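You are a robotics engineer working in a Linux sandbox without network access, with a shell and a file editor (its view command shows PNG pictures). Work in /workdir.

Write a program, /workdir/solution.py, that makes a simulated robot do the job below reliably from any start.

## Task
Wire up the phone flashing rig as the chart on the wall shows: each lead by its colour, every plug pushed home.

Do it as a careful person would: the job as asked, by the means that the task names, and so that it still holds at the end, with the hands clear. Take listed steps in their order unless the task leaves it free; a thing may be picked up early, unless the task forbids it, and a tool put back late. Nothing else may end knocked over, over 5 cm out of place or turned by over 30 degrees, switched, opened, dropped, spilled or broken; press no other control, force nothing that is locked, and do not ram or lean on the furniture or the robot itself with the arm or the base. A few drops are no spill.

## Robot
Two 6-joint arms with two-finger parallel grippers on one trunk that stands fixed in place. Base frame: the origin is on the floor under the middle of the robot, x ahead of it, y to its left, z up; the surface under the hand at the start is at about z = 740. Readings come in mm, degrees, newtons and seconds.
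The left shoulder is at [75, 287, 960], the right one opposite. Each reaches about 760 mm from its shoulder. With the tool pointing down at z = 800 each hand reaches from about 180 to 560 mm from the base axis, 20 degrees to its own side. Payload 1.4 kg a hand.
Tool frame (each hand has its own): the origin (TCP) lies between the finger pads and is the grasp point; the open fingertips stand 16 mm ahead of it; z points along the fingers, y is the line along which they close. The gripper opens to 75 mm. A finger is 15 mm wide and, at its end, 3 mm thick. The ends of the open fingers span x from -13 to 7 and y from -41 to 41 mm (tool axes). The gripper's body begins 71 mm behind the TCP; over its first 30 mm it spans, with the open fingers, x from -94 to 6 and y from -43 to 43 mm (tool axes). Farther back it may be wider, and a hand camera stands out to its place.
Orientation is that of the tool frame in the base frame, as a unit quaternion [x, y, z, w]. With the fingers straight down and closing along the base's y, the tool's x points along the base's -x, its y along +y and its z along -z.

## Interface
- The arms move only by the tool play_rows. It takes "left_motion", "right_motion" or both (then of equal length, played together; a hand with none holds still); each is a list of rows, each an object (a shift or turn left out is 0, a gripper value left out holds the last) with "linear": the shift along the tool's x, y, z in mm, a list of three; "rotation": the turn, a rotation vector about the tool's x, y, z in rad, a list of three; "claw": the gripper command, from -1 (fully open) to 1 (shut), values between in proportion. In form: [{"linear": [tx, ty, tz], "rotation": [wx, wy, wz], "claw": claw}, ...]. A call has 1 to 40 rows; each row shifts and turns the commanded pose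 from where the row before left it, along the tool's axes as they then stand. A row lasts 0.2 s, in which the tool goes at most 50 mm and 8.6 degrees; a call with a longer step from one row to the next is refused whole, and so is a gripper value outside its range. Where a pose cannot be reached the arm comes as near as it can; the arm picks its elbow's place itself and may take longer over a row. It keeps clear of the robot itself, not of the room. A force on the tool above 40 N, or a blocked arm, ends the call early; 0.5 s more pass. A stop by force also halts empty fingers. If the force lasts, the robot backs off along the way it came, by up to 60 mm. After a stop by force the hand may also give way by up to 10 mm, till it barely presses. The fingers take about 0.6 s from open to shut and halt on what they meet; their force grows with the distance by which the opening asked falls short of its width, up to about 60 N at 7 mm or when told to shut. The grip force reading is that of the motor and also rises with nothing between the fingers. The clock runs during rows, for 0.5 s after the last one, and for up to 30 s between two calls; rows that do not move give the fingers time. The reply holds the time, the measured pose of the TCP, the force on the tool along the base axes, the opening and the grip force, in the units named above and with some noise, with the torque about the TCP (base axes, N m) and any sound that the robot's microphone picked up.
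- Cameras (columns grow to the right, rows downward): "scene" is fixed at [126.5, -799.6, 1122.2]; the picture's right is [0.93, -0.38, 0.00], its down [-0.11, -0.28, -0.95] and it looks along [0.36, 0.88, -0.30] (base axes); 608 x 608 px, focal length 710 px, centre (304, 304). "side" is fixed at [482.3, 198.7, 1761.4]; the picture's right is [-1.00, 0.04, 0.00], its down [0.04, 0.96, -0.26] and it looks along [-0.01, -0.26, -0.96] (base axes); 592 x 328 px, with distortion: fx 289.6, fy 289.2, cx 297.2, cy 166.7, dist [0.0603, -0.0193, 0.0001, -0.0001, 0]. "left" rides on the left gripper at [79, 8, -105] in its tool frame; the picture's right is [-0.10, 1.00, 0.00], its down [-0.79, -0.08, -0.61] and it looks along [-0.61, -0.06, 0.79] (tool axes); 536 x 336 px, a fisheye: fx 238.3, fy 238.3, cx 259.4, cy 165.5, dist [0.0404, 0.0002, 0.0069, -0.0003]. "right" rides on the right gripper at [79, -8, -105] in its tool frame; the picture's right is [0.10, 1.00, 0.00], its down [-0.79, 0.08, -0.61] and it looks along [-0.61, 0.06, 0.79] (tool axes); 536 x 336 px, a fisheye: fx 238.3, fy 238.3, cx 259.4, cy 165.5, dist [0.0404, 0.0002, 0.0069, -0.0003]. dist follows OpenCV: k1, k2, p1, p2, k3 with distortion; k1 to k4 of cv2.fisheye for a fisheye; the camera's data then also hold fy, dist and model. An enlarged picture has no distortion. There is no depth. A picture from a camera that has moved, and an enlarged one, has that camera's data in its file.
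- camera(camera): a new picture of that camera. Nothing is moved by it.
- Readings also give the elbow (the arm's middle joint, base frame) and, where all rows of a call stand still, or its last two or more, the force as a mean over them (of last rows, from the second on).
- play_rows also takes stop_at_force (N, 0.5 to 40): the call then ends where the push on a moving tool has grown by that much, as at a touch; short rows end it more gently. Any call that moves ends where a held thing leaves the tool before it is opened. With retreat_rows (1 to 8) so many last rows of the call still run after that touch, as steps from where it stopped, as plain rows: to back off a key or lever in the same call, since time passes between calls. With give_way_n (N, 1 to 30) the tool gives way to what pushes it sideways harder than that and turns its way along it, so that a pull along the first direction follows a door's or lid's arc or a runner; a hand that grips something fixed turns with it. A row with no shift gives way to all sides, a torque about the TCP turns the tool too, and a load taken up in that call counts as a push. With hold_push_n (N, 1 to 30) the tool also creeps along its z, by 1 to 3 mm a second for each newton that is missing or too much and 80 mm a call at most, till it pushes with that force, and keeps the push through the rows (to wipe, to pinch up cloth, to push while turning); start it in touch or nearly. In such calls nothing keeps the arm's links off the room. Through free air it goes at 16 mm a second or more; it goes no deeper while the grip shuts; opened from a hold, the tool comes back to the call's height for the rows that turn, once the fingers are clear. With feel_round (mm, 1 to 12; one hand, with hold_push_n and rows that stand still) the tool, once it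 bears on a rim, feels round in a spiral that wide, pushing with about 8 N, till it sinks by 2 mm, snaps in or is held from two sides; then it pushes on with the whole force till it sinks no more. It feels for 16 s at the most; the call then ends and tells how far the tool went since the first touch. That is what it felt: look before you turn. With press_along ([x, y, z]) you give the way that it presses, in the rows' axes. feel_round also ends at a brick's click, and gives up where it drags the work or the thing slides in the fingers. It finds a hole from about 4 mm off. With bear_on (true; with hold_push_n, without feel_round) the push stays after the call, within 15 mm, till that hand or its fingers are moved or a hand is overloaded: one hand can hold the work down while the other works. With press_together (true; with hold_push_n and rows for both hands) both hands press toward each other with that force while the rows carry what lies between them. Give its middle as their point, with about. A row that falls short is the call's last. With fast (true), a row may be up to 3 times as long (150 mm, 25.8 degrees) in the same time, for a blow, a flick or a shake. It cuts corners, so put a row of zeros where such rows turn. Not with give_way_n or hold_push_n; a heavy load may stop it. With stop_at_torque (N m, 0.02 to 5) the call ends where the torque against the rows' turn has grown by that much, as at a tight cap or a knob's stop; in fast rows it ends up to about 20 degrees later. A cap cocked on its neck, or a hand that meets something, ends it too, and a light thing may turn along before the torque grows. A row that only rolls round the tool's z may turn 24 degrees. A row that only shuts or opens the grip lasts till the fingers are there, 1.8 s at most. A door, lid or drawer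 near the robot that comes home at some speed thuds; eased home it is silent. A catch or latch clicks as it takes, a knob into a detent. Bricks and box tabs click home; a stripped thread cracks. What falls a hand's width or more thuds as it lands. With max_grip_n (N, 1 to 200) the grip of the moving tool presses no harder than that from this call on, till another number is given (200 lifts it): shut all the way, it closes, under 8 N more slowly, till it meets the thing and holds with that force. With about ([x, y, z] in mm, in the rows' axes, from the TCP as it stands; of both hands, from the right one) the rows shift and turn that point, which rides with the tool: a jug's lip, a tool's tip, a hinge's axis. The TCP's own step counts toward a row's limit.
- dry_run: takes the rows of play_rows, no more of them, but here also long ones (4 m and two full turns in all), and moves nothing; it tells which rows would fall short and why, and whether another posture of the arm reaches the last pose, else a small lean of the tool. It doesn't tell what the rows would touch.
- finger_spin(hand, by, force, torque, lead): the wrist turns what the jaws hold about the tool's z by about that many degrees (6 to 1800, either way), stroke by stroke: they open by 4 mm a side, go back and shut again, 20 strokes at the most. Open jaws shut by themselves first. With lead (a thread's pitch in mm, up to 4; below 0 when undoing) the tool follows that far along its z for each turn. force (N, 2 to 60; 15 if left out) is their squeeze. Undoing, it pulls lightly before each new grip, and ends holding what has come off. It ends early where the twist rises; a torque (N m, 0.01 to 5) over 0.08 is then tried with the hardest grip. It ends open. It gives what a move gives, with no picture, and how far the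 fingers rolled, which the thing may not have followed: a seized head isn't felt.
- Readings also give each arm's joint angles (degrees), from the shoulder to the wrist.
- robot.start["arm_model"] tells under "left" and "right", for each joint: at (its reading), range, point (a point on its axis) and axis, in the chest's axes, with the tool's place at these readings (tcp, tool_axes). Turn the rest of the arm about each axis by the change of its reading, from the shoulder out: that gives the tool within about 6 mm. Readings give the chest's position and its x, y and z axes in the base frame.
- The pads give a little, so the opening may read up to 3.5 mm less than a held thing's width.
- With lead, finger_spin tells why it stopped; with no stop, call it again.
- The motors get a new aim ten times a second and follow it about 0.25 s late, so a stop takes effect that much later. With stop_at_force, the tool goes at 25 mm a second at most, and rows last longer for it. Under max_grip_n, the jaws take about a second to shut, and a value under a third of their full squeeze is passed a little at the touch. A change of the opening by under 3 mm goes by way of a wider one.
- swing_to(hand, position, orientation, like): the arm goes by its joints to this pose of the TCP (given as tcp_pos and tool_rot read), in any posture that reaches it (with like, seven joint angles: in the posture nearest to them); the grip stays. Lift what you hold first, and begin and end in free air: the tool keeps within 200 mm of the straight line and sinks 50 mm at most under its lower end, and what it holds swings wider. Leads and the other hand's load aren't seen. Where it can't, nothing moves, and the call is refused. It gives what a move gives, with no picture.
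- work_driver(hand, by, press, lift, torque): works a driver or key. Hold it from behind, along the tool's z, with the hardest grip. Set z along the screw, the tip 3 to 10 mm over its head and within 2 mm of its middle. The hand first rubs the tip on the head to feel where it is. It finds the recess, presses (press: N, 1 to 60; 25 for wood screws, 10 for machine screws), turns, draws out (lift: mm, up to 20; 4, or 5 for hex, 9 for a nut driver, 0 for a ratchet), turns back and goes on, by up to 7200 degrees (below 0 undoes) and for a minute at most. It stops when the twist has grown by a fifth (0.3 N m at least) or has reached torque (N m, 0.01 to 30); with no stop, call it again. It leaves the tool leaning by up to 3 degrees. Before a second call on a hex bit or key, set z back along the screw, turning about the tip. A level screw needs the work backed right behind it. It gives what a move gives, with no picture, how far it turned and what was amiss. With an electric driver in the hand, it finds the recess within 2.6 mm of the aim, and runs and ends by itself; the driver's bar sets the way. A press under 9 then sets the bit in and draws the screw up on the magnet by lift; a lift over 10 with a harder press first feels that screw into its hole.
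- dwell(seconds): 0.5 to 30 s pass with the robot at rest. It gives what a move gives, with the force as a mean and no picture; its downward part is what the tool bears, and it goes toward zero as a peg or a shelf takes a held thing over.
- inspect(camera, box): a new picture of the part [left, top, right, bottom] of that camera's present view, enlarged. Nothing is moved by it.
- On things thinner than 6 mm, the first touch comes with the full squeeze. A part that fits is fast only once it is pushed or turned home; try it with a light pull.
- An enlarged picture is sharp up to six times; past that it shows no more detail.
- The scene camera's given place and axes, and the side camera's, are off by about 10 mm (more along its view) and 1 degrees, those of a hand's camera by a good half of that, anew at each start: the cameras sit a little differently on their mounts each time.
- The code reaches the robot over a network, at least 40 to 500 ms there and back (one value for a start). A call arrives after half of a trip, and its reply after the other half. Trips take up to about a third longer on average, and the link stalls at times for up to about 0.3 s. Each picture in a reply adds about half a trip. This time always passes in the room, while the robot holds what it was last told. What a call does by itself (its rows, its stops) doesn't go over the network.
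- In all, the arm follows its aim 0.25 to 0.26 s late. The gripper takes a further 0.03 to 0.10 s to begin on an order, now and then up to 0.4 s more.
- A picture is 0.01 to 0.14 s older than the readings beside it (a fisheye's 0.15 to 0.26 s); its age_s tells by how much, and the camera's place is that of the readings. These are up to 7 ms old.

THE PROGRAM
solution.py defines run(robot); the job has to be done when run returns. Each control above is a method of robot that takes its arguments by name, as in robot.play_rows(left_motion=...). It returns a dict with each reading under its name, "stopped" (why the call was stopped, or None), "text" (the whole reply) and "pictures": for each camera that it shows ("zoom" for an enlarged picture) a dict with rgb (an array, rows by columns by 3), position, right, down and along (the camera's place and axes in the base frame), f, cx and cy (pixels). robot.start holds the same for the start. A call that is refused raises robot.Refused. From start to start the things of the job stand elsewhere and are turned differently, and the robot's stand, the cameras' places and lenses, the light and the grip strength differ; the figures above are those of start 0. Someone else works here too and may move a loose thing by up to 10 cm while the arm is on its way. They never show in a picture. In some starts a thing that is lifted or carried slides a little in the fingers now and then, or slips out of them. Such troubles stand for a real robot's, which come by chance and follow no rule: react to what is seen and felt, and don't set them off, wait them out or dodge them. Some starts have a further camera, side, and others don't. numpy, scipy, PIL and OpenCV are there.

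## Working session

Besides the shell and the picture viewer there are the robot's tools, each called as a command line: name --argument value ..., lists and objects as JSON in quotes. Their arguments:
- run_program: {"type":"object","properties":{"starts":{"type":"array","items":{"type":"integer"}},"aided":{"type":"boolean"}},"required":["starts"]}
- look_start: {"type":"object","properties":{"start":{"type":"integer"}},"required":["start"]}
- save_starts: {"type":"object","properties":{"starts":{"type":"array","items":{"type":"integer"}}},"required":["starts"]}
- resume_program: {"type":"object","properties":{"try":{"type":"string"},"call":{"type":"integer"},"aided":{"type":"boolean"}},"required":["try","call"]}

Start 0 reads:
t: 0.0
left_tcp_pos: [256.5, 96.4, 1009.6]
left_tool_rot: [0.002, 1.0, -0.001, 0.003]
left_force: [-0.2, 0.0, 0.2]
left_torque: [-0.05, -0.01, 0.02]
left_finger_gap: 75.4
left_grip_force: 0.0
left_joint angles: [40.4, 9.4, 0.0, 87.5, 82.7, 90.1, 40.2]
left_elbow: [106.9, 260.6, 1220.7]
right_tcp_pos: [305.8, -135.1, 1009.7]
right_tool_rot: [-0.002, 1.0, -0.002, 0.002]
right_force: [-0.7, 0.6, 0.4]
right_torque: [-0.03, -0.01, 0.01]
right_finger_gap: 74.8
right_grip_force: 0.1
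right_joint angles: [29.8, 13.8, 0.0, 82.2, 83.9, 90.2, 29.6]
right_elbow: [132.3, -259.7, 1216.4]
chest position: [0.1, -0.1, 960.0]
chest axes: [[1.0, -0.0004, 0.0], [0.0004, 1.0, 0.0], [0.0, 0.0, 1.0]]
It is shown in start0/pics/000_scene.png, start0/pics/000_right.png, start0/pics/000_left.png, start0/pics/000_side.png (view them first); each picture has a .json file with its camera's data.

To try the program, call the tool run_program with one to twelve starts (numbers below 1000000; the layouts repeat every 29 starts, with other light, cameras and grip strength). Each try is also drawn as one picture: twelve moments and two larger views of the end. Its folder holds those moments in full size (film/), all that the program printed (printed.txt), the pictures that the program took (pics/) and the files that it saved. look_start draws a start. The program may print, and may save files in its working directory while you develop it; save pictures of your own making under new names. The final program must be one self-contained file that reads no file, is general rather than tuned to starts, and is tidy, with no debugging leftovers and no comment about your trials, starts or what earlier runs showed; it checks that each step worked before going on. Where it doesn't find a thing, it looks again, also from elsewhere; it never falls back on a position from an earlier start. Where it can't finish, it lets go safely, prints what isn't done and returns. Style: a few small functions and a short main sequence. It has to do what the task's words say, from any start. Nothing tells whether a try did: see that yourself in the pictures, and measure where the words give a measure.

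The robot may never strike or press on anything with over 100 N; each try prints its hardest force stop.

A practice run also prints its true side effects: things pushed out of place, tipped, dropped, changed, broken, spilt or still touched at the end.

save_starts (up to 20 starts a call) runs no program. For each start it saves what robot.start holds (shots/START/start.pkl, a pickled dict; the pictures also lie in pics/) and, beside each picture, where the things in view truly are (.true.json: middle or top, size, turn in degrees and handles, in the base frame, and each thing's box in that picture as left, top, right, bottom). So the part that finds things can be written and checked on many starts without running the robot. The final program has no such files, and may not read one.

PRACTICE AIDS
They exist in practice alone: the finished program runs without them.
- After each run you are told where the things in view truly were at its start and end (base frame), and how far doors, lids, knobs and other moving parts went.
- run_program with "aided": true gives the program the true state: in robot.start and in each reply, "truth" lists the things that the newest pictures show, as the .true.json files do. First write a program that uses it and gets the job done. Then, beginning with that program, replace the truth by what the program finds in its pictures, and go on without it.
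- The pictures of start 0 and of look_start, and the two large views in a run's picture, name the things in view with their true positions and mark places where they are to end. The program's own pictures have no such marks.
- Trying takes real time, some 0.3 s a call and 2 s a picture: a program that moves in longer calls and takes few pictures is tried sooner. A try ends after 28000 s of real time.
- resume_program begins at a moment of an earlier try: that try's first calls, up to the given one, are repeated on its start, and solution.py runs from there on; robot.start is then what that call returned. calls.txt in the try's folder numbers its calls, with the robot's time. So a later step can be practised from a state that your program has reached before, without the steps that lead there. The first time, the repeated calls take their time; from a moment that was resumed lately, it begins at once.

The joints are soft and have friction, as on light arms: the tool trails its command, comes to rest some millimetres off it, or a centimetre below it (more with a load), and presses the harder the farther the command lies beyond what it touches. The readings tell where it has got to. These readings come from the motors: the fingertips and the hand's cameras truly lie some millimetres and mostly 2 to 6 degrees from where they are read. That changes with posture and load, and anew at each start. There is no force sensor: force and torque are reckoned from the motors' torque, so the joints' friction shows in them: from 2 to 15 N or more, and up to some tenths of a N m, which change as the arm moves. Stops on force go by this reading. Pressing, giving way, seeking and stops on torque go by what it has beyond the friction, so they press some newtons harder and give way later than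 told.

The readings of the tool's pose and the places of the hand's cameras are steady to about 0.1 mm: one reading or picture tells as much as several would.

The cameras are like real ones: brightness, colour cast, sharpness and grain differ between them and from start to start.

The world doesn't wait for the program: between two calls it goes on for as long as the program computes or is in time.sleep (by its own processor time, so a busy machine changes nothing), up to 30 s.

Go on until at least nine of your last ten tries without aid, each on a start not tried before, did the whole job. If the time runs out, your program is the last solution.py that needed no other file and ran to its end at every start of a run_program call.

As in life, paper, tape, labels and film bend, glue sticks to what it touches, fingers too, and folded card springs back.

```bash
cd /workdir; ls -laR . | head -50; nproc; free -g; python3 -c "import cv2, numpy, scipy; print(cv2.__version__, numpy.__version__, scipy.__version__)"; for f in start0/pics/*.json; do echo $f; cat $f; echo; done
```

```text
.:
total 16
drwxr-xr-x  4 agent agent 4096 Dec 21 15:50 .
drwxr-xr-x 22 root  root  4096 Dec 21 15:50 ..
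drwxr-xr-x  2 agent agent 4096 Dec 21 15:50 pics
drwxr-xr-x  3 agent agent 4096 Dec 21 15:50 start0

./pics:
total 8
drwxr-xr-x 2 agent agent 4096 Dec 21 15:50 .
drwxr-xr-x 4 agent agent 4096 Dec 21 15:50 ..

./start0:
total 12
drwxr-xr-x 3 agent agent 4096 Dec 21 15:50 .
drwxr-xr-x 4 agent agent 4096 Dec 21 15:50 ..
drwxr-xr-x 2 agent agent 4096 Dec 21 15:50 pics

./start0/pics:
total 1256
drwxr-xr-x 2 agent agent   4096 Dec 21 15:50 .
drwxr-xr-x 3 agent agent   4096 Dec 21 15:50 ..
-rw-r--r-- 1 agent agent    274 Jan  1  1970 000_left.json
-rw-r--r-- 1 agent agent 254309 Jan  1  1970 000_left.png
-rw-r--r-- 1 agent agent    273 Jan  1  1970 000_right.json
-rw-r--r-- 1 agent agent 242693 Jan  1  1970 000_right.png
-rw-r--r-- 1 agent agent    196 Jan  1  1970 000_scene.json
-rw-r--r-- 1 agent agent 496083 Jan  1  1970 000_scene.png
-rw-r--r-- 1 agent agent    274 Jan  1  1970 000_side.json
-rw-r--r-- 1 agent agent 255777 Jan  1  1970 000_side.png
2
               total        used        free      shared  buff/cache   available
Mem:               3           0           3           0           0           3
Swap:              0           0           0
4.12.0 2.3.5 1.16.1
start0/pics/000_left.json
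{"position": [176.7, 105.0, 1113.1], "right": [0.0989, 0.9951, -0.0005], "down": [0.7834, -0.0776, 0.6167], "along": [0.6136, -0.0614, -0.7873], "f": 238.3, "cx": 259.4, "cy": 165.5, "fy": 238.3, "dist": [0.0404, 0.0002, 0.0069, -0.0003], "model": "fisheye", "age_s": 0.162}
start0/pics/000_right.json
{"position": [227.0, -142.4, 1114.3], "right": [-0.1018, 0.9949, -0.0026], "down": [0.7849, 0.082, 0.6141], "along": [0.6112, 0.0605, -0.7892], "f": 238.3, "cx": 259.4, "cy": 165.5, "fy": 238.3, "dist": [0.0404, 0.0002, 0.0069, -0.0003], "model": "fisheye", "age_s": 0.178}
start0/pics/000_scene.json
{"position": [126.5, -799.6, 1122.2], "right": [0.9259, -0.3777, 0.0], "down": [-0.1136, -0.2786, -0.9537], "along": [0.3602, 0.883, -0.3009], "f": 709.7, "cx": 304.0, "cy": 304.0, "age_s": 0.092}
start0/pics/000_side.json
{"position": [482.3, 198.7, 1761.4], "right": [-0.9993, 0.0371, 0.0], "down": [0.0357, 0.9641, -0.2632], "along": [-0.0098, -0.263, -0.9647], "f": 289.6, "cx": 297.2, "cy": 166.7, "fy": 289.2, "dist": [0.0603, -0.0193, 0.0001, -0.0001, 0], "model": "radial", "age_s": 0.072}
```

View /workdir/start0/pics/000_scene.png

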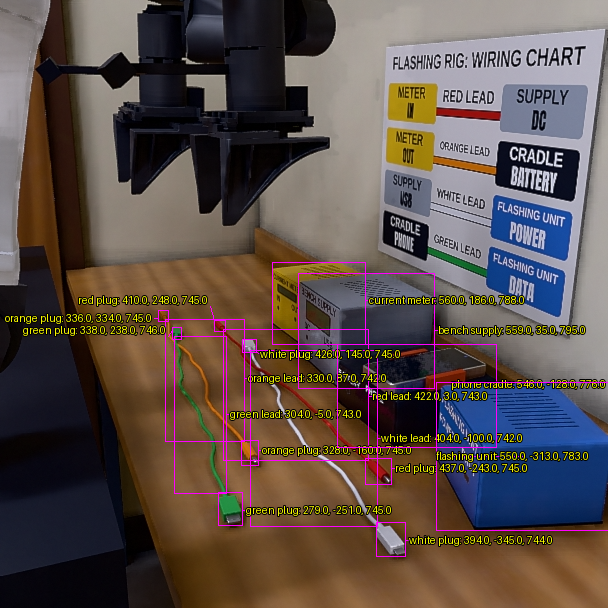

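View /workdir/start0/pics/000_right.png

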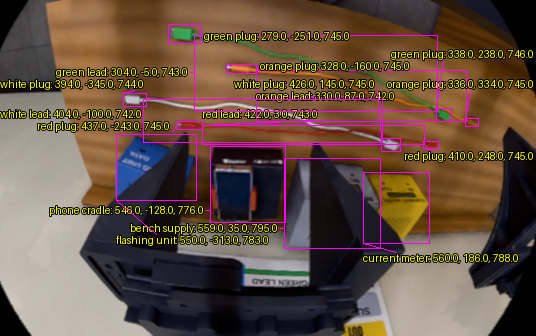

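View /workdir/start0/pics/000_left.png

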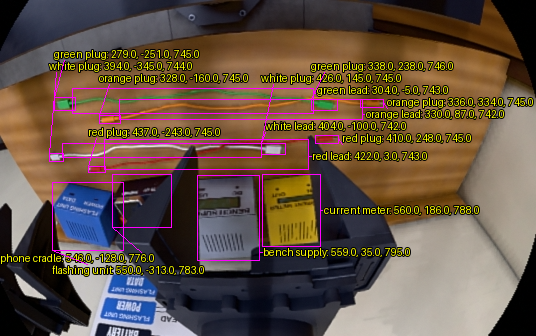

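View /workdir/start0/pics/000_side.png

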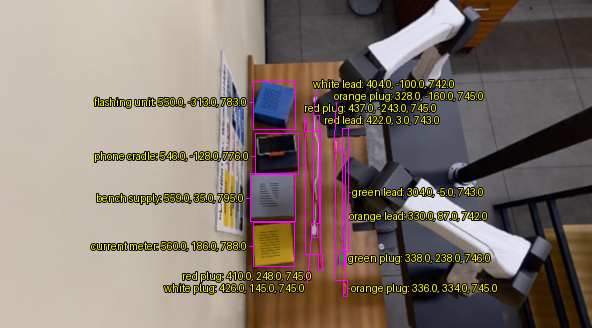

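save_starts --starts '[0,1,2,3,4,5,6,7,8,9,10,11,12,13,14,15,16,17,18,19]'

```text
shots/0: start.pkl, pics/000_scene.true.json, pics/000_right.true.json, pics/000_left.true.json, pics/000_side.true.json
shots/1: start.pkl, pics/000_scene.true.json, pics/000_right.true.json, pics/000_left.true.json, pics/000_side.true.json
shots/2: start.pkl, pics/000_scene.true.json, pics/000_right.true.json, pics/000_left.true.json, pics/000_side.true.json
shots/3: start.pkl, pics/000_scene.true.json, pics/000_right.true.json, pics/000_left.true.json, pics/000_side.true.json
shots/4: start.pkl, pics/000_scene.true.json, pics/000_right.true.json, pics/000_left.true.json, pics/000_side.true.json
shots/5: start.pkl, pics/000_scene.true.json, pics/000_right.true.json, pics/000_left.true.json, pics/000_side.true.json
shots/6: start.pkl, pics/000_scene.true.json, pics/000_right.true.json, pics/000_left.true.json, pics/000_side.true.json
shots/7: start.pkl, pics/000_scene.true.json, pics/000_right.true.json, pics/000_left.true.json, pics/000_side.true.json
shots/8: start.pkl, pics/000_scene.true.json, pics/000_right.true.json, pics/000_left.true.json, pics/000_side.true.json
shots/9: start.pkl, pics/000_scene.true.json, pics/000_right.true.json, pics/000_left.true.json, pics/000_side.true.json
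shots/10: start.pkl, pics/000_scene.true.json, pics/000_right.true.json, pics/000_left.true.json, pics/000_side.true.json
shots/11: start.pkl, pics/000_scene.true.json, pics/000_right.true.json, pics/000_left.true.json, pics/000_side.true.json
shots/12: start.pkl, pics/000_scene.true.json, pics/000_right.true.json, pics/000_left.true.json, pics/000_side.true.json
shots/13: start.pkl, pics/000_scene.true.json, pics/000_right.true.json, pics/000_left.true.json, pics/000_side.true.json
shots/14: start.pkl, pics/000_scene.true.json, pics/000_right.true.json, pics/000_left.true.json, pics/000_side.true.json
shots/15: start.pkl, pics/000_scene.true.json, pics/000_right.true.json, pics/000_left.true.json, pics/000_side.true.json
shots/16: start.pkl, pics/000_scene.true.json, pics/000_right.true.json, pics/000_left.true.json, pics/000_side.true.json
shots/17: start.pkl, pics/000_scene.true.json, pics/000_right.true.json, pics/000_left.true.json, pics/000_side.true.json
shots/18: start.pkl, pics/000_scene.true.json, pics/000_right.true.json, pics/000_left.true.json, pics/000_side.true.json
shots/19: start.pkl, pics/000_scene.true.json, pics/000_right.true.json, pics/000_left.true.json, pics/000_side.true.json
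```

```bash
cd /workdir; ls shots/0 shots/0/pics; cat shots/0/pics/000_scene.true.json; python3 -c "
import pickle
s=pickle.load(open('shots/0/start.pkl','rb'))
for k,v in s.items():
    if k=='pictures':
        for n,p in v.items(): print(n,{a:(b.shape if a=='rgb' else b) for a,b in p.items()})
    else: print(k,repr(v))
"
```

```text
shots/0:
pics
start.pkl

shots/0/pics:
000_left.json
000_left.png
000_left.true.json
000_right.json
000_right.png
000_right.true.json
000_scene.json
000_scene.png
000_scene.true.json
000_side.json
000_side.png
000_side.true.json
{"time_s": 0.0, "things": [{"name": "red lead", "centre": [422.0, 3.0, 743.0], "corners": [[437.0, -222.0, 745.0], [437.0, -222.0, 745.0], [411.0, 226.0, 745.0], [411.0, 226.0, 745.0]], "top_z": 746.0, "box": [223, 329, 368, 460]}, {"name": "red plug", "centre": [410.0, 248.0, 745.0], "size": [11.0, 11.0, 48.0], "yaw": 2.0, "tilt": 90, "foot_top_z": [739.0, 752.0], "box": [214, 320, 225, 331]}, {"name": "red plug", "centre": [437.0, -243.0, 745.0], "size": [11.0, 11.0, 48.0], "yaw": -179.0, "tilt": 90, "foot_top_z": [739.0, 752.0], "box": [365, 458, 391, 484]}, {"name": "orange lead", "centre": [330.0, 87.0, 742.0], "corners": [[328.0, -138.0, 745.0], [328.0, -138.0, 745.0], [336.0, 312.0, 745.0], [336.0, 312.0, 745.0]], "top_z": 745.0, "box": [165, 319, 244, 441]}, {"name": "orange plug", "centre": [336.0, 334.0, 745.0], "size": [11.0, 11.0, 48.0], "yaw": -1.0, "tilt": 90, "foot_top_z": [739.0, 752.0], "box": [158, 310, 168, 321]}, {"name": "orange plug", "centre": [328.0, -160.0, 745.0], "size": [11.0, 11.0, 48.0], "yaw": 179.0, "tilt": 90, "foot_top_z": [739.0, 752.0], "box": [241, 440, 258, 465]}, {"name": "white lead", "centre": [404.0, -100.0, 742.0], "corners": [[395.0, -325.0, 744.0], [422.0, 124.0, 745.0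], [422.0, 124.0, 745.0], [395.0, -325.0, 744.0]], "top_z": 745.0, "box": [250, 350, 377, 526]}, {"name": "white plug", "centre": [426.0, 145.0, 745.0], "size": [17.0, 10.0, 47.0], "yaw": -9.0, "tilt": 90, "foot_top_z": [740.0, 750.0], "box": [242, 339, 256, 352]}, {"name": "white plug", "centre": [394.0, -345.0, 744.0], "size": [14.0, 9.0, 44.0], "yaw": 178.0, "tilt": 90, "foot_top_z": [740.0, 749.0], "box": [376, 522, 405, 556]}, {"name": "green lead", "centre": [304.0, -5.0, 743.0], "corners": [[281.0, -229.0, 745.0], [333.0, 218.0, 746.0], [333.0, 218.0, 746.0], [281.0, -229.0, 745.0]], "top_z": 746.0, "box": [174, 336, 226, 493]}, {"name": "green plug", "centre": [338.0, 238.0, 746.0], "size": [14.0, 9.0, 44.0], "yaw": -13.0, "tilt": 89, "foot_top_z": [740.0, 753.0], "box": [172, 327, 181, 339]}, {"name": "green plug", "centre": [279.0, -251.0, 745.0], "size": [17.0, 10.0, 47.0], "yaw": 174.0, "tilt": 90, "foot_top_z": [740.0, 750.0], "box": [218, 492, 242, 525]}, {"name": "phone cradle", "centre": [546.0, -128.0, 776.0], "size": [130.0, 140.0, 72.0], "yaw": -86.0, "tilt": 0, "foot_top_z": [740.0, 812.0], "box": [337, 344, 496, 447]}, {"name": "bench supply", "centre": [559.0, 35.0, 795.0], "size": [140.0, 140.0, 110.0], "yaw": -90.0, "tilt": 0, "foot_top_z": [740.0, 850.0], "box": [298, 273, 434, 388]}, {"name": "flashing unit", "centre": [550.0, -313.0, 783.0], "size": [130.0, 120.0, 85.0], "yaw": -107.0, "tilt": 0, "foot_top_z": [740.0, 825.0], "box": [436, 382, 608, 530]}, {"name": "current meter", "centre": [560.0, 186.0, 788.0], "size": [120.0, 120.0, 95.0], "yaw": -86.0, "tilt": 0, "foot_top_z": [740.0, 835.0], "box": [272, 262, 365, 344]}]}stopped None
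text 't: 0.0\nleft_tcp_pos: [256.5, 96.4, 1009.6]\nleft_tool_rot: [0.002, 1.0, -0.001, 0.003]\nleft_force: [-0.2, 0.0, 0.2]\nleft_torque: [-0.05, -0.01, 0.02]\nleft_finger_gap: 75.4\nleft_grip_force: 0.0\nleft_joint angles: [40.4, 9.4, 0.0, 87.5, 82.7, 90.1, 40.2]\nleft_elbow: [106.9, 260.6, 1220.7]\nright_tcp_pos: [305.8, -135.1, 1009.7]\nright_tool_rot: [-0.002, 1.0, -0.002, 0.002]\nright_force: [-0.7, 0.6, 0.4]\nright_torque: [-0.03, -0.01, 0.01]\nright_finger_gap: 74.8\nright_grip_force: 0.1\nright_joint angles: [29.8, 13.8, 0.0, 82.2, 83.9, 90.2, 29.6]\nright_elbow: [132.3, -259.7, 1216.4]\nchest position: [0.1, -0.1, 960.0]\nchest axes: [[1.0, -0.0004, 0.0], [0.0004, 1.0, 0.0], [0.0, 0.0, 1.0]]'
t 0.0
left_tcp_pos [256.5, 96.4, 1009.6]
left_tool_rot [0.002, 1.0, -0.001, 0.003]
left_force [-0.2, 0.0, 0.2]
left_torque [-0.05, -0.01, 0.02]
left_finger_gap 75.4
left_grip_force 0.0
left_joint angles [40.4, 9.4, 0.0, 87.5, 82.7, 90.1, 40.2]
left_elbow [106.9, 260.6, 1220.7]
right_tcp_pos [305.8, -135.1, 1009.7]
right_tool_rot [-0.002, 1.0, -0.002, 0.002]
right_force [-0.7, 0.6, 0.4]
right_torque [-0.03, -0.01, 0.01]
right_finger_gap 74.8
right_grip_force 0.1
right_joint angles [29.8, 13.8, 0.0, 82.2, 83.9, 90.2, 29.6]
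right_elbow [132.3, -259.7, 1216.4]
chest position [0.1, -0.1, 960.0]
chest axes [[1.0, -0.0004, 0.0], [0.0004, 1.0, 0.0], [0.0, 0.0, 1.0]]
scene {'position': array([ 126.5, -799.6, 1122.2]), 'right': array([ 0.9259, -0.3777,  0.    ]), 'down': array([-0.1136, -0.2786, -0.9537]), 'along': array([ 0.3602,  0.883 , -0.3009]), 'f': 709.7, 'cx': 304.0, 'cy': 304.0, 'age_s': 0.092, 'rgb': (608, 608, 3)}
right {'position': array([ 227. , -142.4, 1114.3]), 'right': array([-0.1018,  0.9949, -0.0026]), 'down': array([0.7849, 0.082 , 0.6141]), 'along': array([ 0.6112,  0.0605, -0.7892]), 'f': 238.3, 'cx': 259.4, 'cy': 165.5, 'fy': 238.3, 'dist': array([ 0.0404,  0.0002,  0.0069, -0.0003]), 'model': 'fisheye', 'age_s': 0.178, 'rgb': (336, 536, 3)}
left {'position': array([ 176.7,  105. , 1113.1]), 'right': array([ 9.890e-02,  9.951e-01, -5.000e-04]), 'down': array([ 0.7834, -0.0776,  0.6167]), 'along': array([ 0.6136, -0.0614, -0.7873]), 'f': 238.3, 'cx': 259.4, 'cy': 165.5, 'fy': 238.3, 'dist': array([ 0.0404,  0.0002,  0.0069, -0.0003]), 'model': 'fisheye', 'age_s': 0.162, 'rgb': (336, 536, 3)}
side {'position': array([ 482.3,  198.7, 1761.4]), 'right': array([-0.9993,  0.0371,  0.    ]), 'down': array([ 0.0357,  0.9641, -0.2632]), 'along': array([-0.0098, -0.263 , -0.9647]), 'f': 289.6, 'cx': 297.2, 'cy': 166.7, 'fy': 289.2, 'dist': array([ 0.0603, -0.0193,  0.0001, -0.0001,  0.    ]), 'model': 'radial', 'age_s': 0.072, 'rgb': (328, 592, 3)}
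arm_model {'left': {'at': [40.35, 9.45, 0.0, 87.55, 82.69, 90.14, 40.19], 'range': [[-148.0, 173.0], [-88.0, 118.0], [0.0, 0.0], [2.0, 175.0], [-88.0, 88.0], [2.0, 178.0], [-118.0, 118.0]], 'point': [[60.0, 300.0, -40.9], [75.2, 287.0, 0.0], [75.2, 287.0, 0.0], [108.2, 259.0, 260.4], [299.1, 96.8, 290.1], [329.6, 71.0, 216.4], [299.7, 96.5, 180.8]], 'axis': [[0.0, 0.0, -1.0], [0.6475, 0.7621, 0.0], [0.0, 0.0, 0.0], [0.6475, 0.7621, 0.0], [0.6475, 0.7621, 0.0], [0.7621, -0.6475, 0.0056], [-0.0059, 0.0017, 1.0]], 'slides': [False, False, False, False, False, False, False], 'tcp': [256.4, 96.4, 49.6], 'tool_axes': [[-1.0, 0.0028, -0.0059], [0.0028, 1.0, -0.0017], [0.0059, -0.0017, -1.0]]}, 'right': {'at': [29.83, 13.85, 0.0, 82.22, 83.86, 90.25, 29.64], 'range': [[-148.0, 173.0], [-88.0, 118.0], [0.0, 0.0], [2.0, 175.0], [-88.0, 88.0], [2.0, 178.0], [-118.0, 118.0]], 'point': [[60.0, -300.0, -40.9], [77.3, -290.0, 0.0], [77.3, -290.0, 0.0], [132.2, -258.6, 256.3], [349.0, -134.3, 290.1], [383.4, -114.6, 216.2], [349.2, -134.3, 180.8]], 'axis': [[0.0, 0.0, 1.0], [-0.4974, 0.8675, 0.0], [0.0, 0.0, 0.0], [-0.4974, 0.8675, 0.0], [-0.4974, 0.8675, 0.0], [-0.8675, -0.4974, -0.0013], [0.0033, -0.0031, -1.0]], 'slides': [False, False, False, False, False, False, False], 'tcp': [305.6, -134.9, 49.7], 'tool_axes': [[-1.0, -0.0033, -0.0033], [-0.0033, 1.0, -0.0032], [0.0033, -0.0031, -1.0]]}}
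```

save_starts --starts '[20,21,22,23,24,25,26,27,28]'

```text
shots/20: start.pkl, pics/000_scene.true.json, pics/000_right.true.json, pics/000_left.true.json, pics/000_side.true.json
shots/21: start.pkl, pics/000_scene.true.json, pics/000_right.true.json, pics/000_left.true.json, pics/000_side.true.json
shots/22: start.pkl, pics/000_scene.true.json, pics/000_right.true.json, pics/000_left.true.json, pics/000_side.true.json
shots/23: start.pkl, pics/000_scene.true.json, pics/000_right.true.json, pics/000_left.true.json, pics/000_side.true.json
shots/24: start.pkl, pics/000_scene.true.json, pics/000_right.true.json, pics/000_left.true.json, pics/000_side.true.json
shots/25: start.pkl, pics/000_scene.true.json, pics/000_right.true.json, pics/000_left.true.json, pics/000_side.true.json
shots/26: start.pkl, pics/000_scene.true.json, pics/000_right.true.json, pics/000_left.true.json, pics/000_side.true.json
shots/27: start.pkl, pics/000_scene.true.json, pics/000_right.true.json, pics/000_left.true.json, pics/000_side.true.json
shots/28: start.pkl, pics/000_scene.true.json, pics/000_right.true.json, pics/000_left.true.json, pics/000_side.true.json
```

```bash
cd /workdir; mkdir -p tools view; cat > tools/montage.py <<'E'
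import pickle, sys, numpy as np, cv2
def load(i): return pickle.load(open(f'/workdir/shots/{i}/start.pkl','rb'))
if __name__=='__main__':
    cam=sys.argv[1]; ids=list(map(int,sys.argv[4:])); cols=int(sys.argv[3])
    ims=[]
    for i in ids:
        s=load(i)
        if cam not in s['pictures']: continue
        im=s['pictures'][cam]['rgb'][:,:,::-1].copy()
        cv2.putText(im,str(i),(5,25),0,0.9,(0,255,255),2)
        ims.append(im)
    H=max(i.shape[0] for i in ims);W=max(i.shape[1] for i in ims)
    rows=(len(ims)+cols-1)//cols
    out=np.zeros((rows*H,cols*W,3),np.uint8)
    for k,im in enumerate(ims):
        out[k//cols*H:k//cols*H+im.shape[0],k%cols*W:k%cols*W+im.shape[1]]=im
    cv2.imwrite(sys.argv[2],out)
E
python3 tools/montage.py scene view/m1.png 3 0 1 2 3 4 5 6 7 8;python3 tools/montage.py scene view/m2.png 3 9 10 11 12 13 14 15 16 17
```

```text
(no output)
```

View /workdir/view/m1.png

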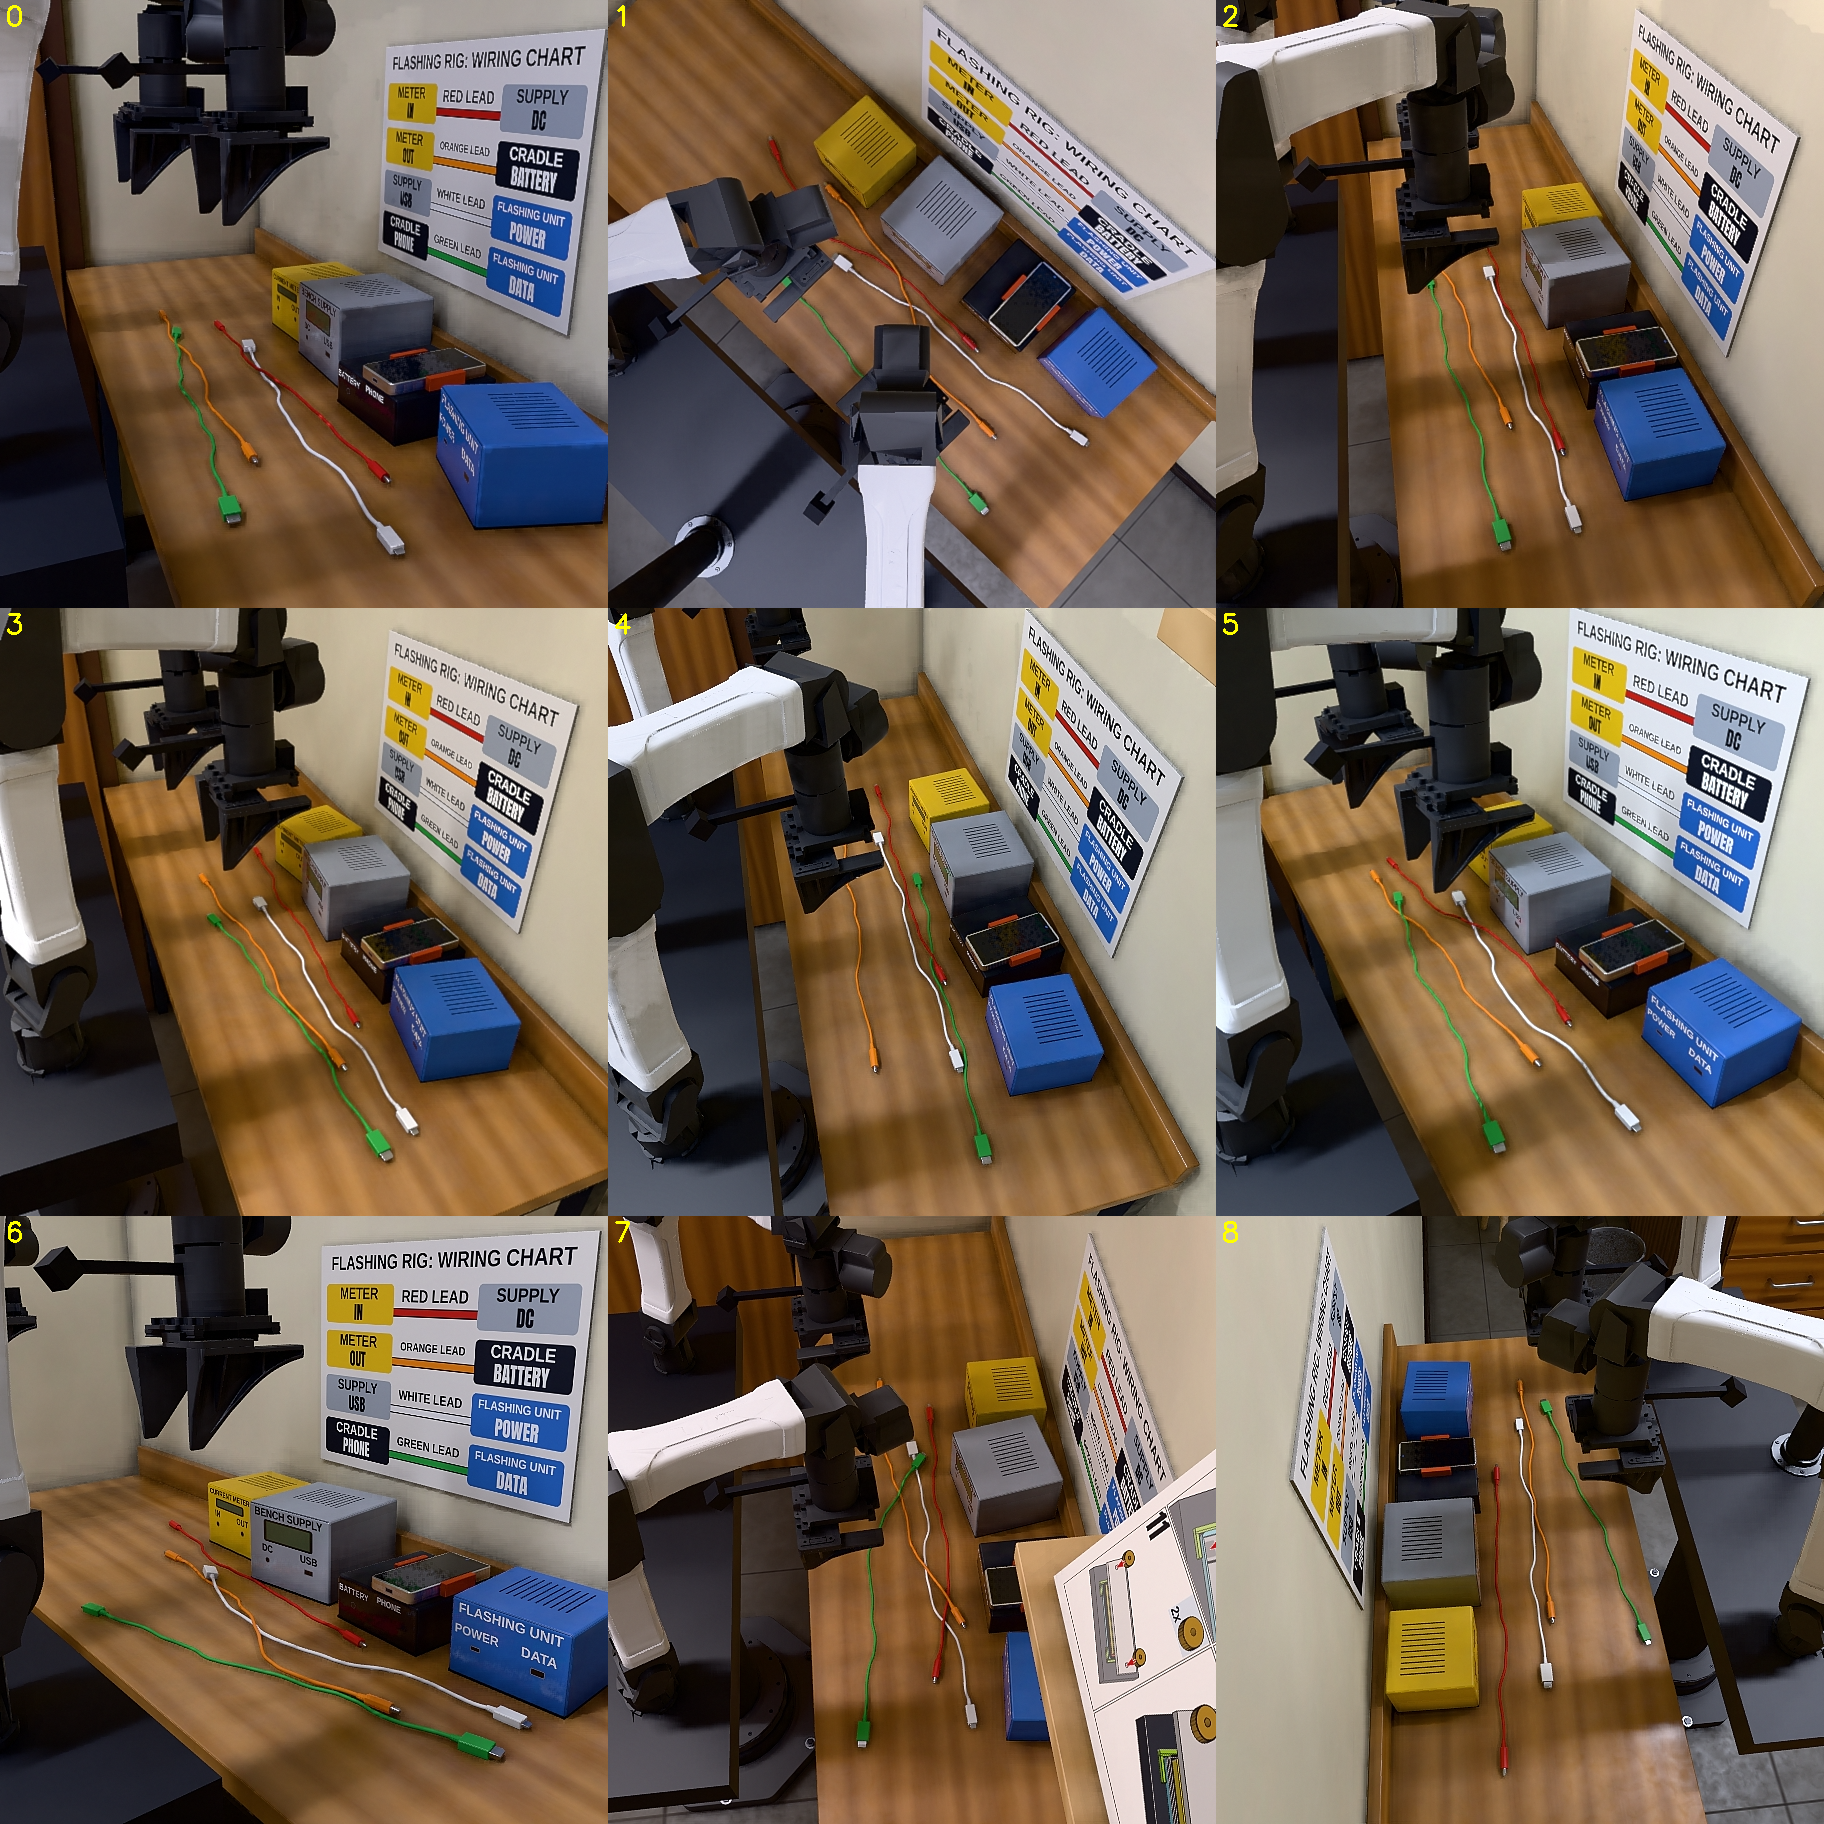

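```bash
cd /workdir; python3 tools/montage.py scene view/m3.png 4 18 19 20 21 22 23 24 25 26 27 28; cat > tools/truth.py <<'E'
import json,glob,pickle,numpy as np
def truth(i):
    out={}
    for f in glob.glob(f'/workdir/shots/{i}/pics/*.true.json'):
        for t in json.load(open(f))['things']:
            out[(t['name'],tuple(t['centre']))]=t
    return list(out.values())
if __name__=='__main__':
  for i in range(29):
    T=truth(i); s=pickle.load(open(f'/workdir/shots/{i}/start.pkl','rb'))
    print(i, list(s['pictures']), s['left_tcp_pos'], s['right_tcp_pos'], s['chest position'])
    print('   ',' | '.join(f"{t['name'][:5]} {t['centre'][0]:.0f},{t['centre'][1]:.0f},{t['centre'][2]:.0f} {t['yaw']:.0f}" for t in sorted(T,key=lambda t:-t['centre'][1]) if 'lead' not in t['name'] and 'plug' not in t['name']), {tuple(t['size']) for t in T if 'lead' not in t['name'] and 'plug' not in t['name']} if i<3 else '')
    print('   ',' | '.join(f"{t['name'][:1]}{t['size'][0]:.0f} {t['centre'][0]:.0f},{t['centre'][1]:.0f},{t['centre'][2]:.0f} {t['yaw']:.0f}" for t in sorted(T,key=lambda t:(t['name'],-t['centre'][1])) if 'plug' in t['name']))
E
python3 tools/truth.py
```

```text
0 ['scene', 'right', 'left', 'side'] [256.5, 96.4, 1009.6] [305.8, -135.1, 1009.7] [0.1, -0.1, 960.0]
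    curre 560,186,788 -86 | bench 559,35,795 -90 | phone 546,-128,776 -86 | flash 550,-313,783 -107 {(120.0, 120.0, 95.0), (140.0, 140.0, 110.0), (130.0, 140.0, 72.0), (130.0, 120.0, 85.0)}
    g14 338,238,746 -13 | g17 279,-251,745 174 | o11 336,334,745 -1 | o11 328,-160,745 179 | r11 410,248,745 2 | r11 437,-243,745 -179 | w17 426,145,745 -9 | w14 394,-345,744 178
1 ['scene', 'right', 'left', 'side'] [287.5, 171.5, 1009.8] [262.8, -72.7, 1010.2] [0.1, -0.0, 960.0]
    curre 563,257,788 -94 | bench 559,85,795 -90 | phone 559,-90,776 -90 | flash 562,-255,783 -95 {(130.0, 140.0, 72.0), (140.0, 140.0, 110.0), (120.0, 120.0, 95.0), (130.0, 120.0, 85.0)}
    g14 313,218,744 -6 | g17 265,-272,745 174 | o11 481,266,745 -3 | o11 363,-203,745 178 | r11 468,396,745 -24 | r11 450,-84,745 177 | w17 402,165,745 5 | w14 457,-323,744 -172
2 ['scene', 'right', 'left', 'side'] [292.4, 162.6, 1009.6] [268.7, -47.2, 1009.8] [-0.1, -0.1, 960.0]
    curre 560,297,788 -89 | bench 538,143,795 -85 | phone 559,-40,776 -90 | flash 551,-190,783 -90 {(130.0, 120.0, 85.0), (140.0, 140.0, 110.0), (130.0, 140.0, 72.0), (120.0, 120.0, 95.0)}
    g14 301,230,744 4 | g17 332,-261,745 -176 | o11 315,396,745 7 | o11 372,-94,745 -173 | r11 421,342,745 1 | r11 434,-151,745 -179 | w17 409,231,745 1 | w14 421,-260,744 -179
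3 ['scene', 'right', 'left', 'side'] [266.2, 65.0, 1009.8] [279.3, -182.9, 1010.2] [-0.0, 0.1, 959.9]
    curre 552,148,788 -79 | bench 547,-19,795 -95 | phone 554,-179,776 -86 | flash 538,-339,783 -100 
    g14 317,35,744 14 | g17 376,-453,745 -176 | o11 332,169,745 6 | o11 384,-321,745 -174 | r11 458,234,745 -3 | r11 436,-259,745 177 | w17 405,56,745 2 | w14 422,-436,744 -178
4 ['scene', 'right', 'left', 'side'] [254.4, 468.3, 1007.6] [257.6, -92.3, 1009.5] [0.0, 0.2, 960.1]
    curre 552,251,788 -85 | bench 559,85,795 -90 | phone 552,-75,776 -83 | flash 539,-250,783 -94 
    g14 457,123,744 -2 | g17 417,-366,745 176 | o11 347,285,745 -5 | o11 305,-207,745 175 | r11 443,403,745 0 | r11 440,-90,746 -174 | w17 412,254,745 1 | w14 420,-238,744 -179
5 ['scene', 'right', 'left', 'side'] [270.1, 45.9, 1010.1] [283.4, -176.7, 1009.8] [0.1, -0.0, 959.9]
    curre 561,157,788 -90 | bench 540,-17,795 -94 | phone 559,-184,776 -89 | flash 569,-360,783 -90 
    g14 352,151,745 -14 | g17 278,-334,745 172 | o11 342,238,745 -2 | o11 370,-254,745 -177 | r11 384,266,745 4 | r11 443,-217,745 172 | w17 440,101,745 -9 | w14 417,-386,744 -179
6 ['scene', 'right', 'left', 'side'] [288.6, 426.8, 1007.7] [278.2, -184.9, 1010.0] [0.3, -0.0, 959.9]
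    bench 598,-12,795 -81 | phone 594,-188,776 -91 | flash 592,-351,783 -85 
    g14 308,74,744 15 | g17 437,-400,745 -165 | o11 476,180,745 2 | o11 421,-299,745 -168 | r11 552,306,745 -8 | r11 495,-183,745 175 | w17 480,86,747 -24 | w14 497,-389,744 -174
7 ['scene', 'right', 'left', 'side'] [301.1, 136.1, 1009.2] [284.6, -173.8, 1009.5] [0.1, 0.1, 960.1]
    curre 619,205,788 -90 | bench 591,42,795 -80 | phone 600,-146,776 -90 | flash 596,-320,783 -97 
    g14 458,121,750 -37 | g17 329,-344,745 170 | o11 407,303,745 -5 | o11 487,-178,746 -158 | r11 491,228,746 -2 | r11 444,-261,746 164 | w17 452,153,745 4 | w14 485,-334,744 -179
8 ['scene', 'right', 'left', 'side'] [255.7, 94.9, 1009.8] [303.1, -136.8, 1009.8] [-0.0, -0.2, 960.1]
    curre 560,259,788 -92 | bench 557,90,795 -91 | phone 548,-83,776 -90 | flash 541,-256,783 -96 
    g14 240,231,744 11 | g17 333,-252,745 -169 | o11 379,181,745 0 | o11 379,-313,745 180 | r11 472,396,745 -3 | r11 444,-97,745 177 | w17 398,281,745 -1 | w14 390,-210,744 179
9 ['scene', 'right', 'left', 'side'] [217.1, 504.9, 1008.6] [267.9, -54.7, 1009.9] [-0.1, 0.2, 959.9]
    curre 594,374,788 -73 | phone 599,4,776 -92 | flash 596,-152,783 -85 
    g14 369,380,744 0 | g17 372,-112,745 -180 | o11 456,413,745 -1 | o11 448,-81,745 179 | r11 494,439,745 0 | r11 490,-55,745 180 | w17 468,267,745 0 | w14 470,-225,744 -180
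10 ['scene', 'right', 'left', 'side'] [299.3, 257.7, 1009.3] [270.4, -31.0, 1010.1] [0.1, -0.0, 959.9]
    curre 554,337,788 -86 | bench 551,184,795 -89 | phone 546,5,776 -91 | flash 532,-162,783 -90 
    g14 286,242,744 30 | g17 434,-214,745 172 | o11 309,417,745 9 | o11 371,-72,745 -173 | r11 384,482,745 0 | r11 438,7,745 169 | w17 426,341,745 -7 | w14 377,-145,744 178
11 ['scene', 'right', 'left', 'side'] [266.7, 55.1, 1010.2] [279.4, -182.7, 1009.9] [-0.1, -0.0, 960.1]
    curre 595,135,788 -88 | bench 604,-19,795 -88 | phone 609,-190,776 -90 | flash 607,-346,783 -91 
    g14 379,201,744 -5 | g17 329,-288,745 174 | o11 452,169,745 -2 | o11 431,-321,745 -177 | r11 487,250,745 2 | r11 505,-243,745 -178 | w17 332,123,745 13 | w14 473,-348,744 -167
12 ['scene', 'right', 'left', 'side'] [297.4, 152.3, 1010.2] [267.2, -452.7, 1007.3] [-0.1, -0.0, 960.0]
    curre 537,253,788 -82 | bench 541,88,795 -93 | phone 547,-99,776 -90 | flash 556,-252,783 -85 
    g14 422,199,744 -28 | g17 428,-251,745 -168 | o11 300,318,745 8 | o11 366,-171,745 -172 | r11 430,311,746 2 | r11 440,-176,746 169 | w17 374,154,745 27 | w14 465,-323,744 -176
13 ['scene', 'right', 'left', 'side'] [322.5, 230.5, 1009.4] [299.0, -403.2, 1008.4] [0.1, -0.0, 960.0]
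    curre 569,355,788 -90 | bench 536,183,795 -93 | phone 550,19,776 -82 | flash 554,-148,783 -84 
    g14 323,351,744 -3 | g17 297,-140,745 177 | o11 389,418,745 -12 | o11 286,-64,745 168 | r11 428,405,745 2 | r11 443,-88,745 -178 | w17 419,335,745 -1 | w14 426,-157,744 -179
14 ['scene', 'right', 'left', 'side'] [291.7, 265.8, 1008.9] [270.9, -30.5, 1010.1] [0.0, 0.0, 960.0]
    curre 544,346,788 -83 | bench 547,190,795 -92 | phone 559,8,776 -91 | flash 563,-152,783 -92 
    g14 305,196,744 7 | g17 417,-281,745 -169 | o11 365,373,745 0 | o11 297,-114,745 175 | r11 426,462,745 1 | r11 433,-31,745 -179 | w17 307,363,745 13 | w14 431,-113,744 -165
15 ['scene', 'right', 'left', 'side'] [285.3, 167.4, 1010.1] [268.9, -454.0, 1028.8] [-0.2, -0.0, 960.0]
    curre 568,245,788 -88 | bench 550,86,795 -87 | phone 549,-95,776 -97 | flash 539,-256,783 -91 
    g14 315,244,744 -4 | g17 282,-247,745 176 | o11 381,297,745 -2 | o11 363,-196,745 178 | r11 465,366,745 -4 | r11 462,-126,745 -169 | w17 423,214,745 1 | w14 430,-278,744 -179
16 ['scene', 'right', 'left', 'side'] [293.7, 157.7, 1009.9] [261.3, -82.4, 1009.9] [0.1, -0.1, 960.0]
    curre 563,241,788 -90 | bench 559,85,795 -90 | phone 559,-90,776 -90 | flash 546,-257,783 -87 
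    g14 316,295,744 3 | g17 340,-196,745 -178 | o11 424,271,745 161 | o11 295,-204,745 -21 | r11 387,401,745 9 | r11 463,-86,745 -171 | w17 406,178,745 2 | w14 417,-312,744 -180
17 ['scene', 'right', 'left', 'side'] [298.3, 151.4, 1009.7] [259.3, -86.6, 1009.8] [-0.0, -0.1, 960.1]
    curre 556,261,788 -79 | bench 559,85,795 -90 | phone 536,-88,776 -86 | flash 559,-253,783 -93 
    g14 322,210,744 -21 | g17 289,-262,745 163 | o11 385,402,745 -9 | o11 261,-61,746 131 | r11 444,260,745 1 | r11 449,-234,745 -179 | w17 412,170,745 1 | w14 424,-322,744 -179
18 ['scene', 'right', 'left', 'side'] [289.1, 168.3, 1009.5] [259.2, -83.8, 1010.0] [-0.0, 0.1, 959.9]
    curre 548,271,788 -76 | bench 558,85,795 -90 | phone 559,-90,776 -90 | flash 550,-277,783 -99 
    g14 305,148,744 7 | g17 281,-342,745 173 | o11 322,306,745 8 | o11 390,-183,745 -172 | r11 452,363,745 0 | r11 457,-129,745 -180 | w17 476,149,746 -17 | w14 418,-339,744 175
19 ['scene', 'right', 'left', 'side'] [300.7, 143.9, 1010.0] [259.8, -85.9, 1009.8] [0.0, -0.1, 960.1]
    curre 569,255,788 -90 | bench 539,83,795 -88 | phone 554,-95,776 -87 | flash 547,-259,783 -85 
    g14 362,297,744 -4 | g17 329,-194,745 176 | o11 397,369,745 -4 | o11 366,-123,745 176 | r11 428,394,745 -7 | r11 438,-95,745 178 | w17 477,312,745 -17 | w14 420,-173,744 177
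20 ['scene', 'right', 'left', 'side'] [265.3, 63.1, 1010.0] [288.6, -163.1, 1009.3] [-0.1, 0.1, 960.0]
    curre 555,208,788 -83 | bench 545,48,795 -84 | phone 559,-140,776 -90 | flash 541,-310,783 -88 
    g14 276,219,744 -4 | g17 239,-271,745 176 | o11 405,228,745 -13 | o11 304,-255,745 168 | r11 436,326,745 -1 | r11 435,-167,745 -175 | w17 414,141,747 -3 | w14 448,-348,744 -173
21 ['scene', 'right', 'left', 'side'] [264.4, 67.0, 1010.2] [274.3, -189.3, 1033.8] [-0.0, 0.4, 960.1]
    curre 595,165,788 -85 | bench 593,-11,795 -91 | phone 602,-196,776 -93 
    g14 362,-4,744 15 | g17 489,-479,745 -165 | o11 433,243,745 -1 | o11 380,-248,745 165 | r11 487,301,745 -1 | r11 483,-193,745 179 | w17 390,163,745 6 | w14 477,-320,744 -170
22 ['scene', 'right', 'left', 'side'] [308.8, 129.5, 1009.8] [260.9, -82.6, 1009.8] [-0.0, -0.0, 959.9]
    curre 554,254,788 -88 | bench 559,85,795 -90 | phone 552,-88,776 -89 | flash 541,-285,783 -105 
    g14 270,171,744 10 | g17 351,-313,745 -170 | o11 354,300,745 -5 | o11 309,-190,745 179 | r11 429,279,745 0 | r11 426,-215,746 -179 | w17 454,138,745 -4 | w14 424,-352,744 177
23 ['scene', 'right', 'left', 'side'] [262.8, 71.1, 1010.1] [293.3, -160.3, 1009.8] [0.2, 0.1, 960.1]
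    curre 561,148,788 -92 | bench 559,-15,795 -90 | phone 555,-186,776 -92 | flash 551,-360,783 -90 
    g14 293,49,744 5 | g17 332,-441,745 -175 | o11 342,228,745 -3 | o11 303,-264,746 170 | r11 395,259,745 6 | r11 438,-232,745 -175 | w17 392,152,745 2 | w14 410,-340,744 -178
24 ['scene', 'right', 'left', 'side'] [287.3, 169.1, 1009.6] [302.7, -138.3, 1009.6] [-0.2, -0.1, 960.0]
    curre 545,240,788 -95 | bench 559,80,795 -90 | phone 559,-90,776 -90 | flash 548,-259,783 -100 
    g14 335,122,745 11 | g17 403,-365,745 -172 | o11 416,287,745 -2 | o11 428,-204,745 -176 | r11 443,412,745 -4 | r11 446,-77,746 -159 | w17 358,290,745 -5 | w14 316,-200,744 175
25 ['scene', 'right', 'left', 'side'] [238.4, 131.6, 1032.9] [258.0, -90.6, 1009.6] [-0.1, 0.0, 960.0]
    curre 544,290,788 -87 | bench 548,136,795 -89 | phone 559,-40,776 -90 | flash 545,-191,783 -85 
    g14 287,281,744 3 | g17 310,-210,745 -177 | o11 375,386,745 0 | o11 372,-108,745 180 | r11 445,432,745 3 | r11 466,-61,745 -178 | w17 416,249,745 4 | w14 447,-242,744 -176
26 ['scene', 'right', 'left', 'side'] [321.4, 229.8, 1009.4] [268.4, -52.8, 1009.3] [-0.3, 0.1, 959.9]
    curre 590,343,788 -85 | bench 601,181,795 -96 | phone 594,10,776 -90 | flash 582,-145,783 -86 
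    g14 405,257,744 21 | g17 460,-227,745 -173 | o11 402,446,745 0 | o11 343,-43,745 173 | r11 473,413,745 2 | r11 487,-80,745 -178 | w17 358,374,745 10 | w14 457,-99,746 -174
27 ['scene', 'right', 'left', 'side'] [305.9, 133.0, 1010.0] [257.2, -93.8, 1009.7] [0.1, -0.0, 959.9]
    curre 603,245,788 -89 | bench 601,82,795 -88 | phone 604,-85,776 -92 | flash 593,-244,783 -85 
    g14 392,133,744 1 | g17 392,-359,745 180 | o11 389,353,745 3 | o11 411,-140,745 -177 | r11 469,399,745 2 | r11 490,-94,745 -178 | w17 447,204,745 -2 | w14 429,-287,744 178
28 ['scene', 'right', 'left', 'side'] [289.5, 164.8, 1009.9] [252.5, -102.9, 1009.9] [0.1, -0.1, 960.2]
    curre 569,251,788 -90 | bench 559,85,795 -90 | phone 559,-90,776 -90 | flash 553,-260,783 -89 
    g14 274,292,744 -4 | g17 239,-198,745 176 | o11 314,308,745 7 | o11 376,-182,745 -173 | r11 444,373,745 -1 | r11 424,-119,746 169 | w17 353,276,745 12 | w14 455,-205,744 -169
```

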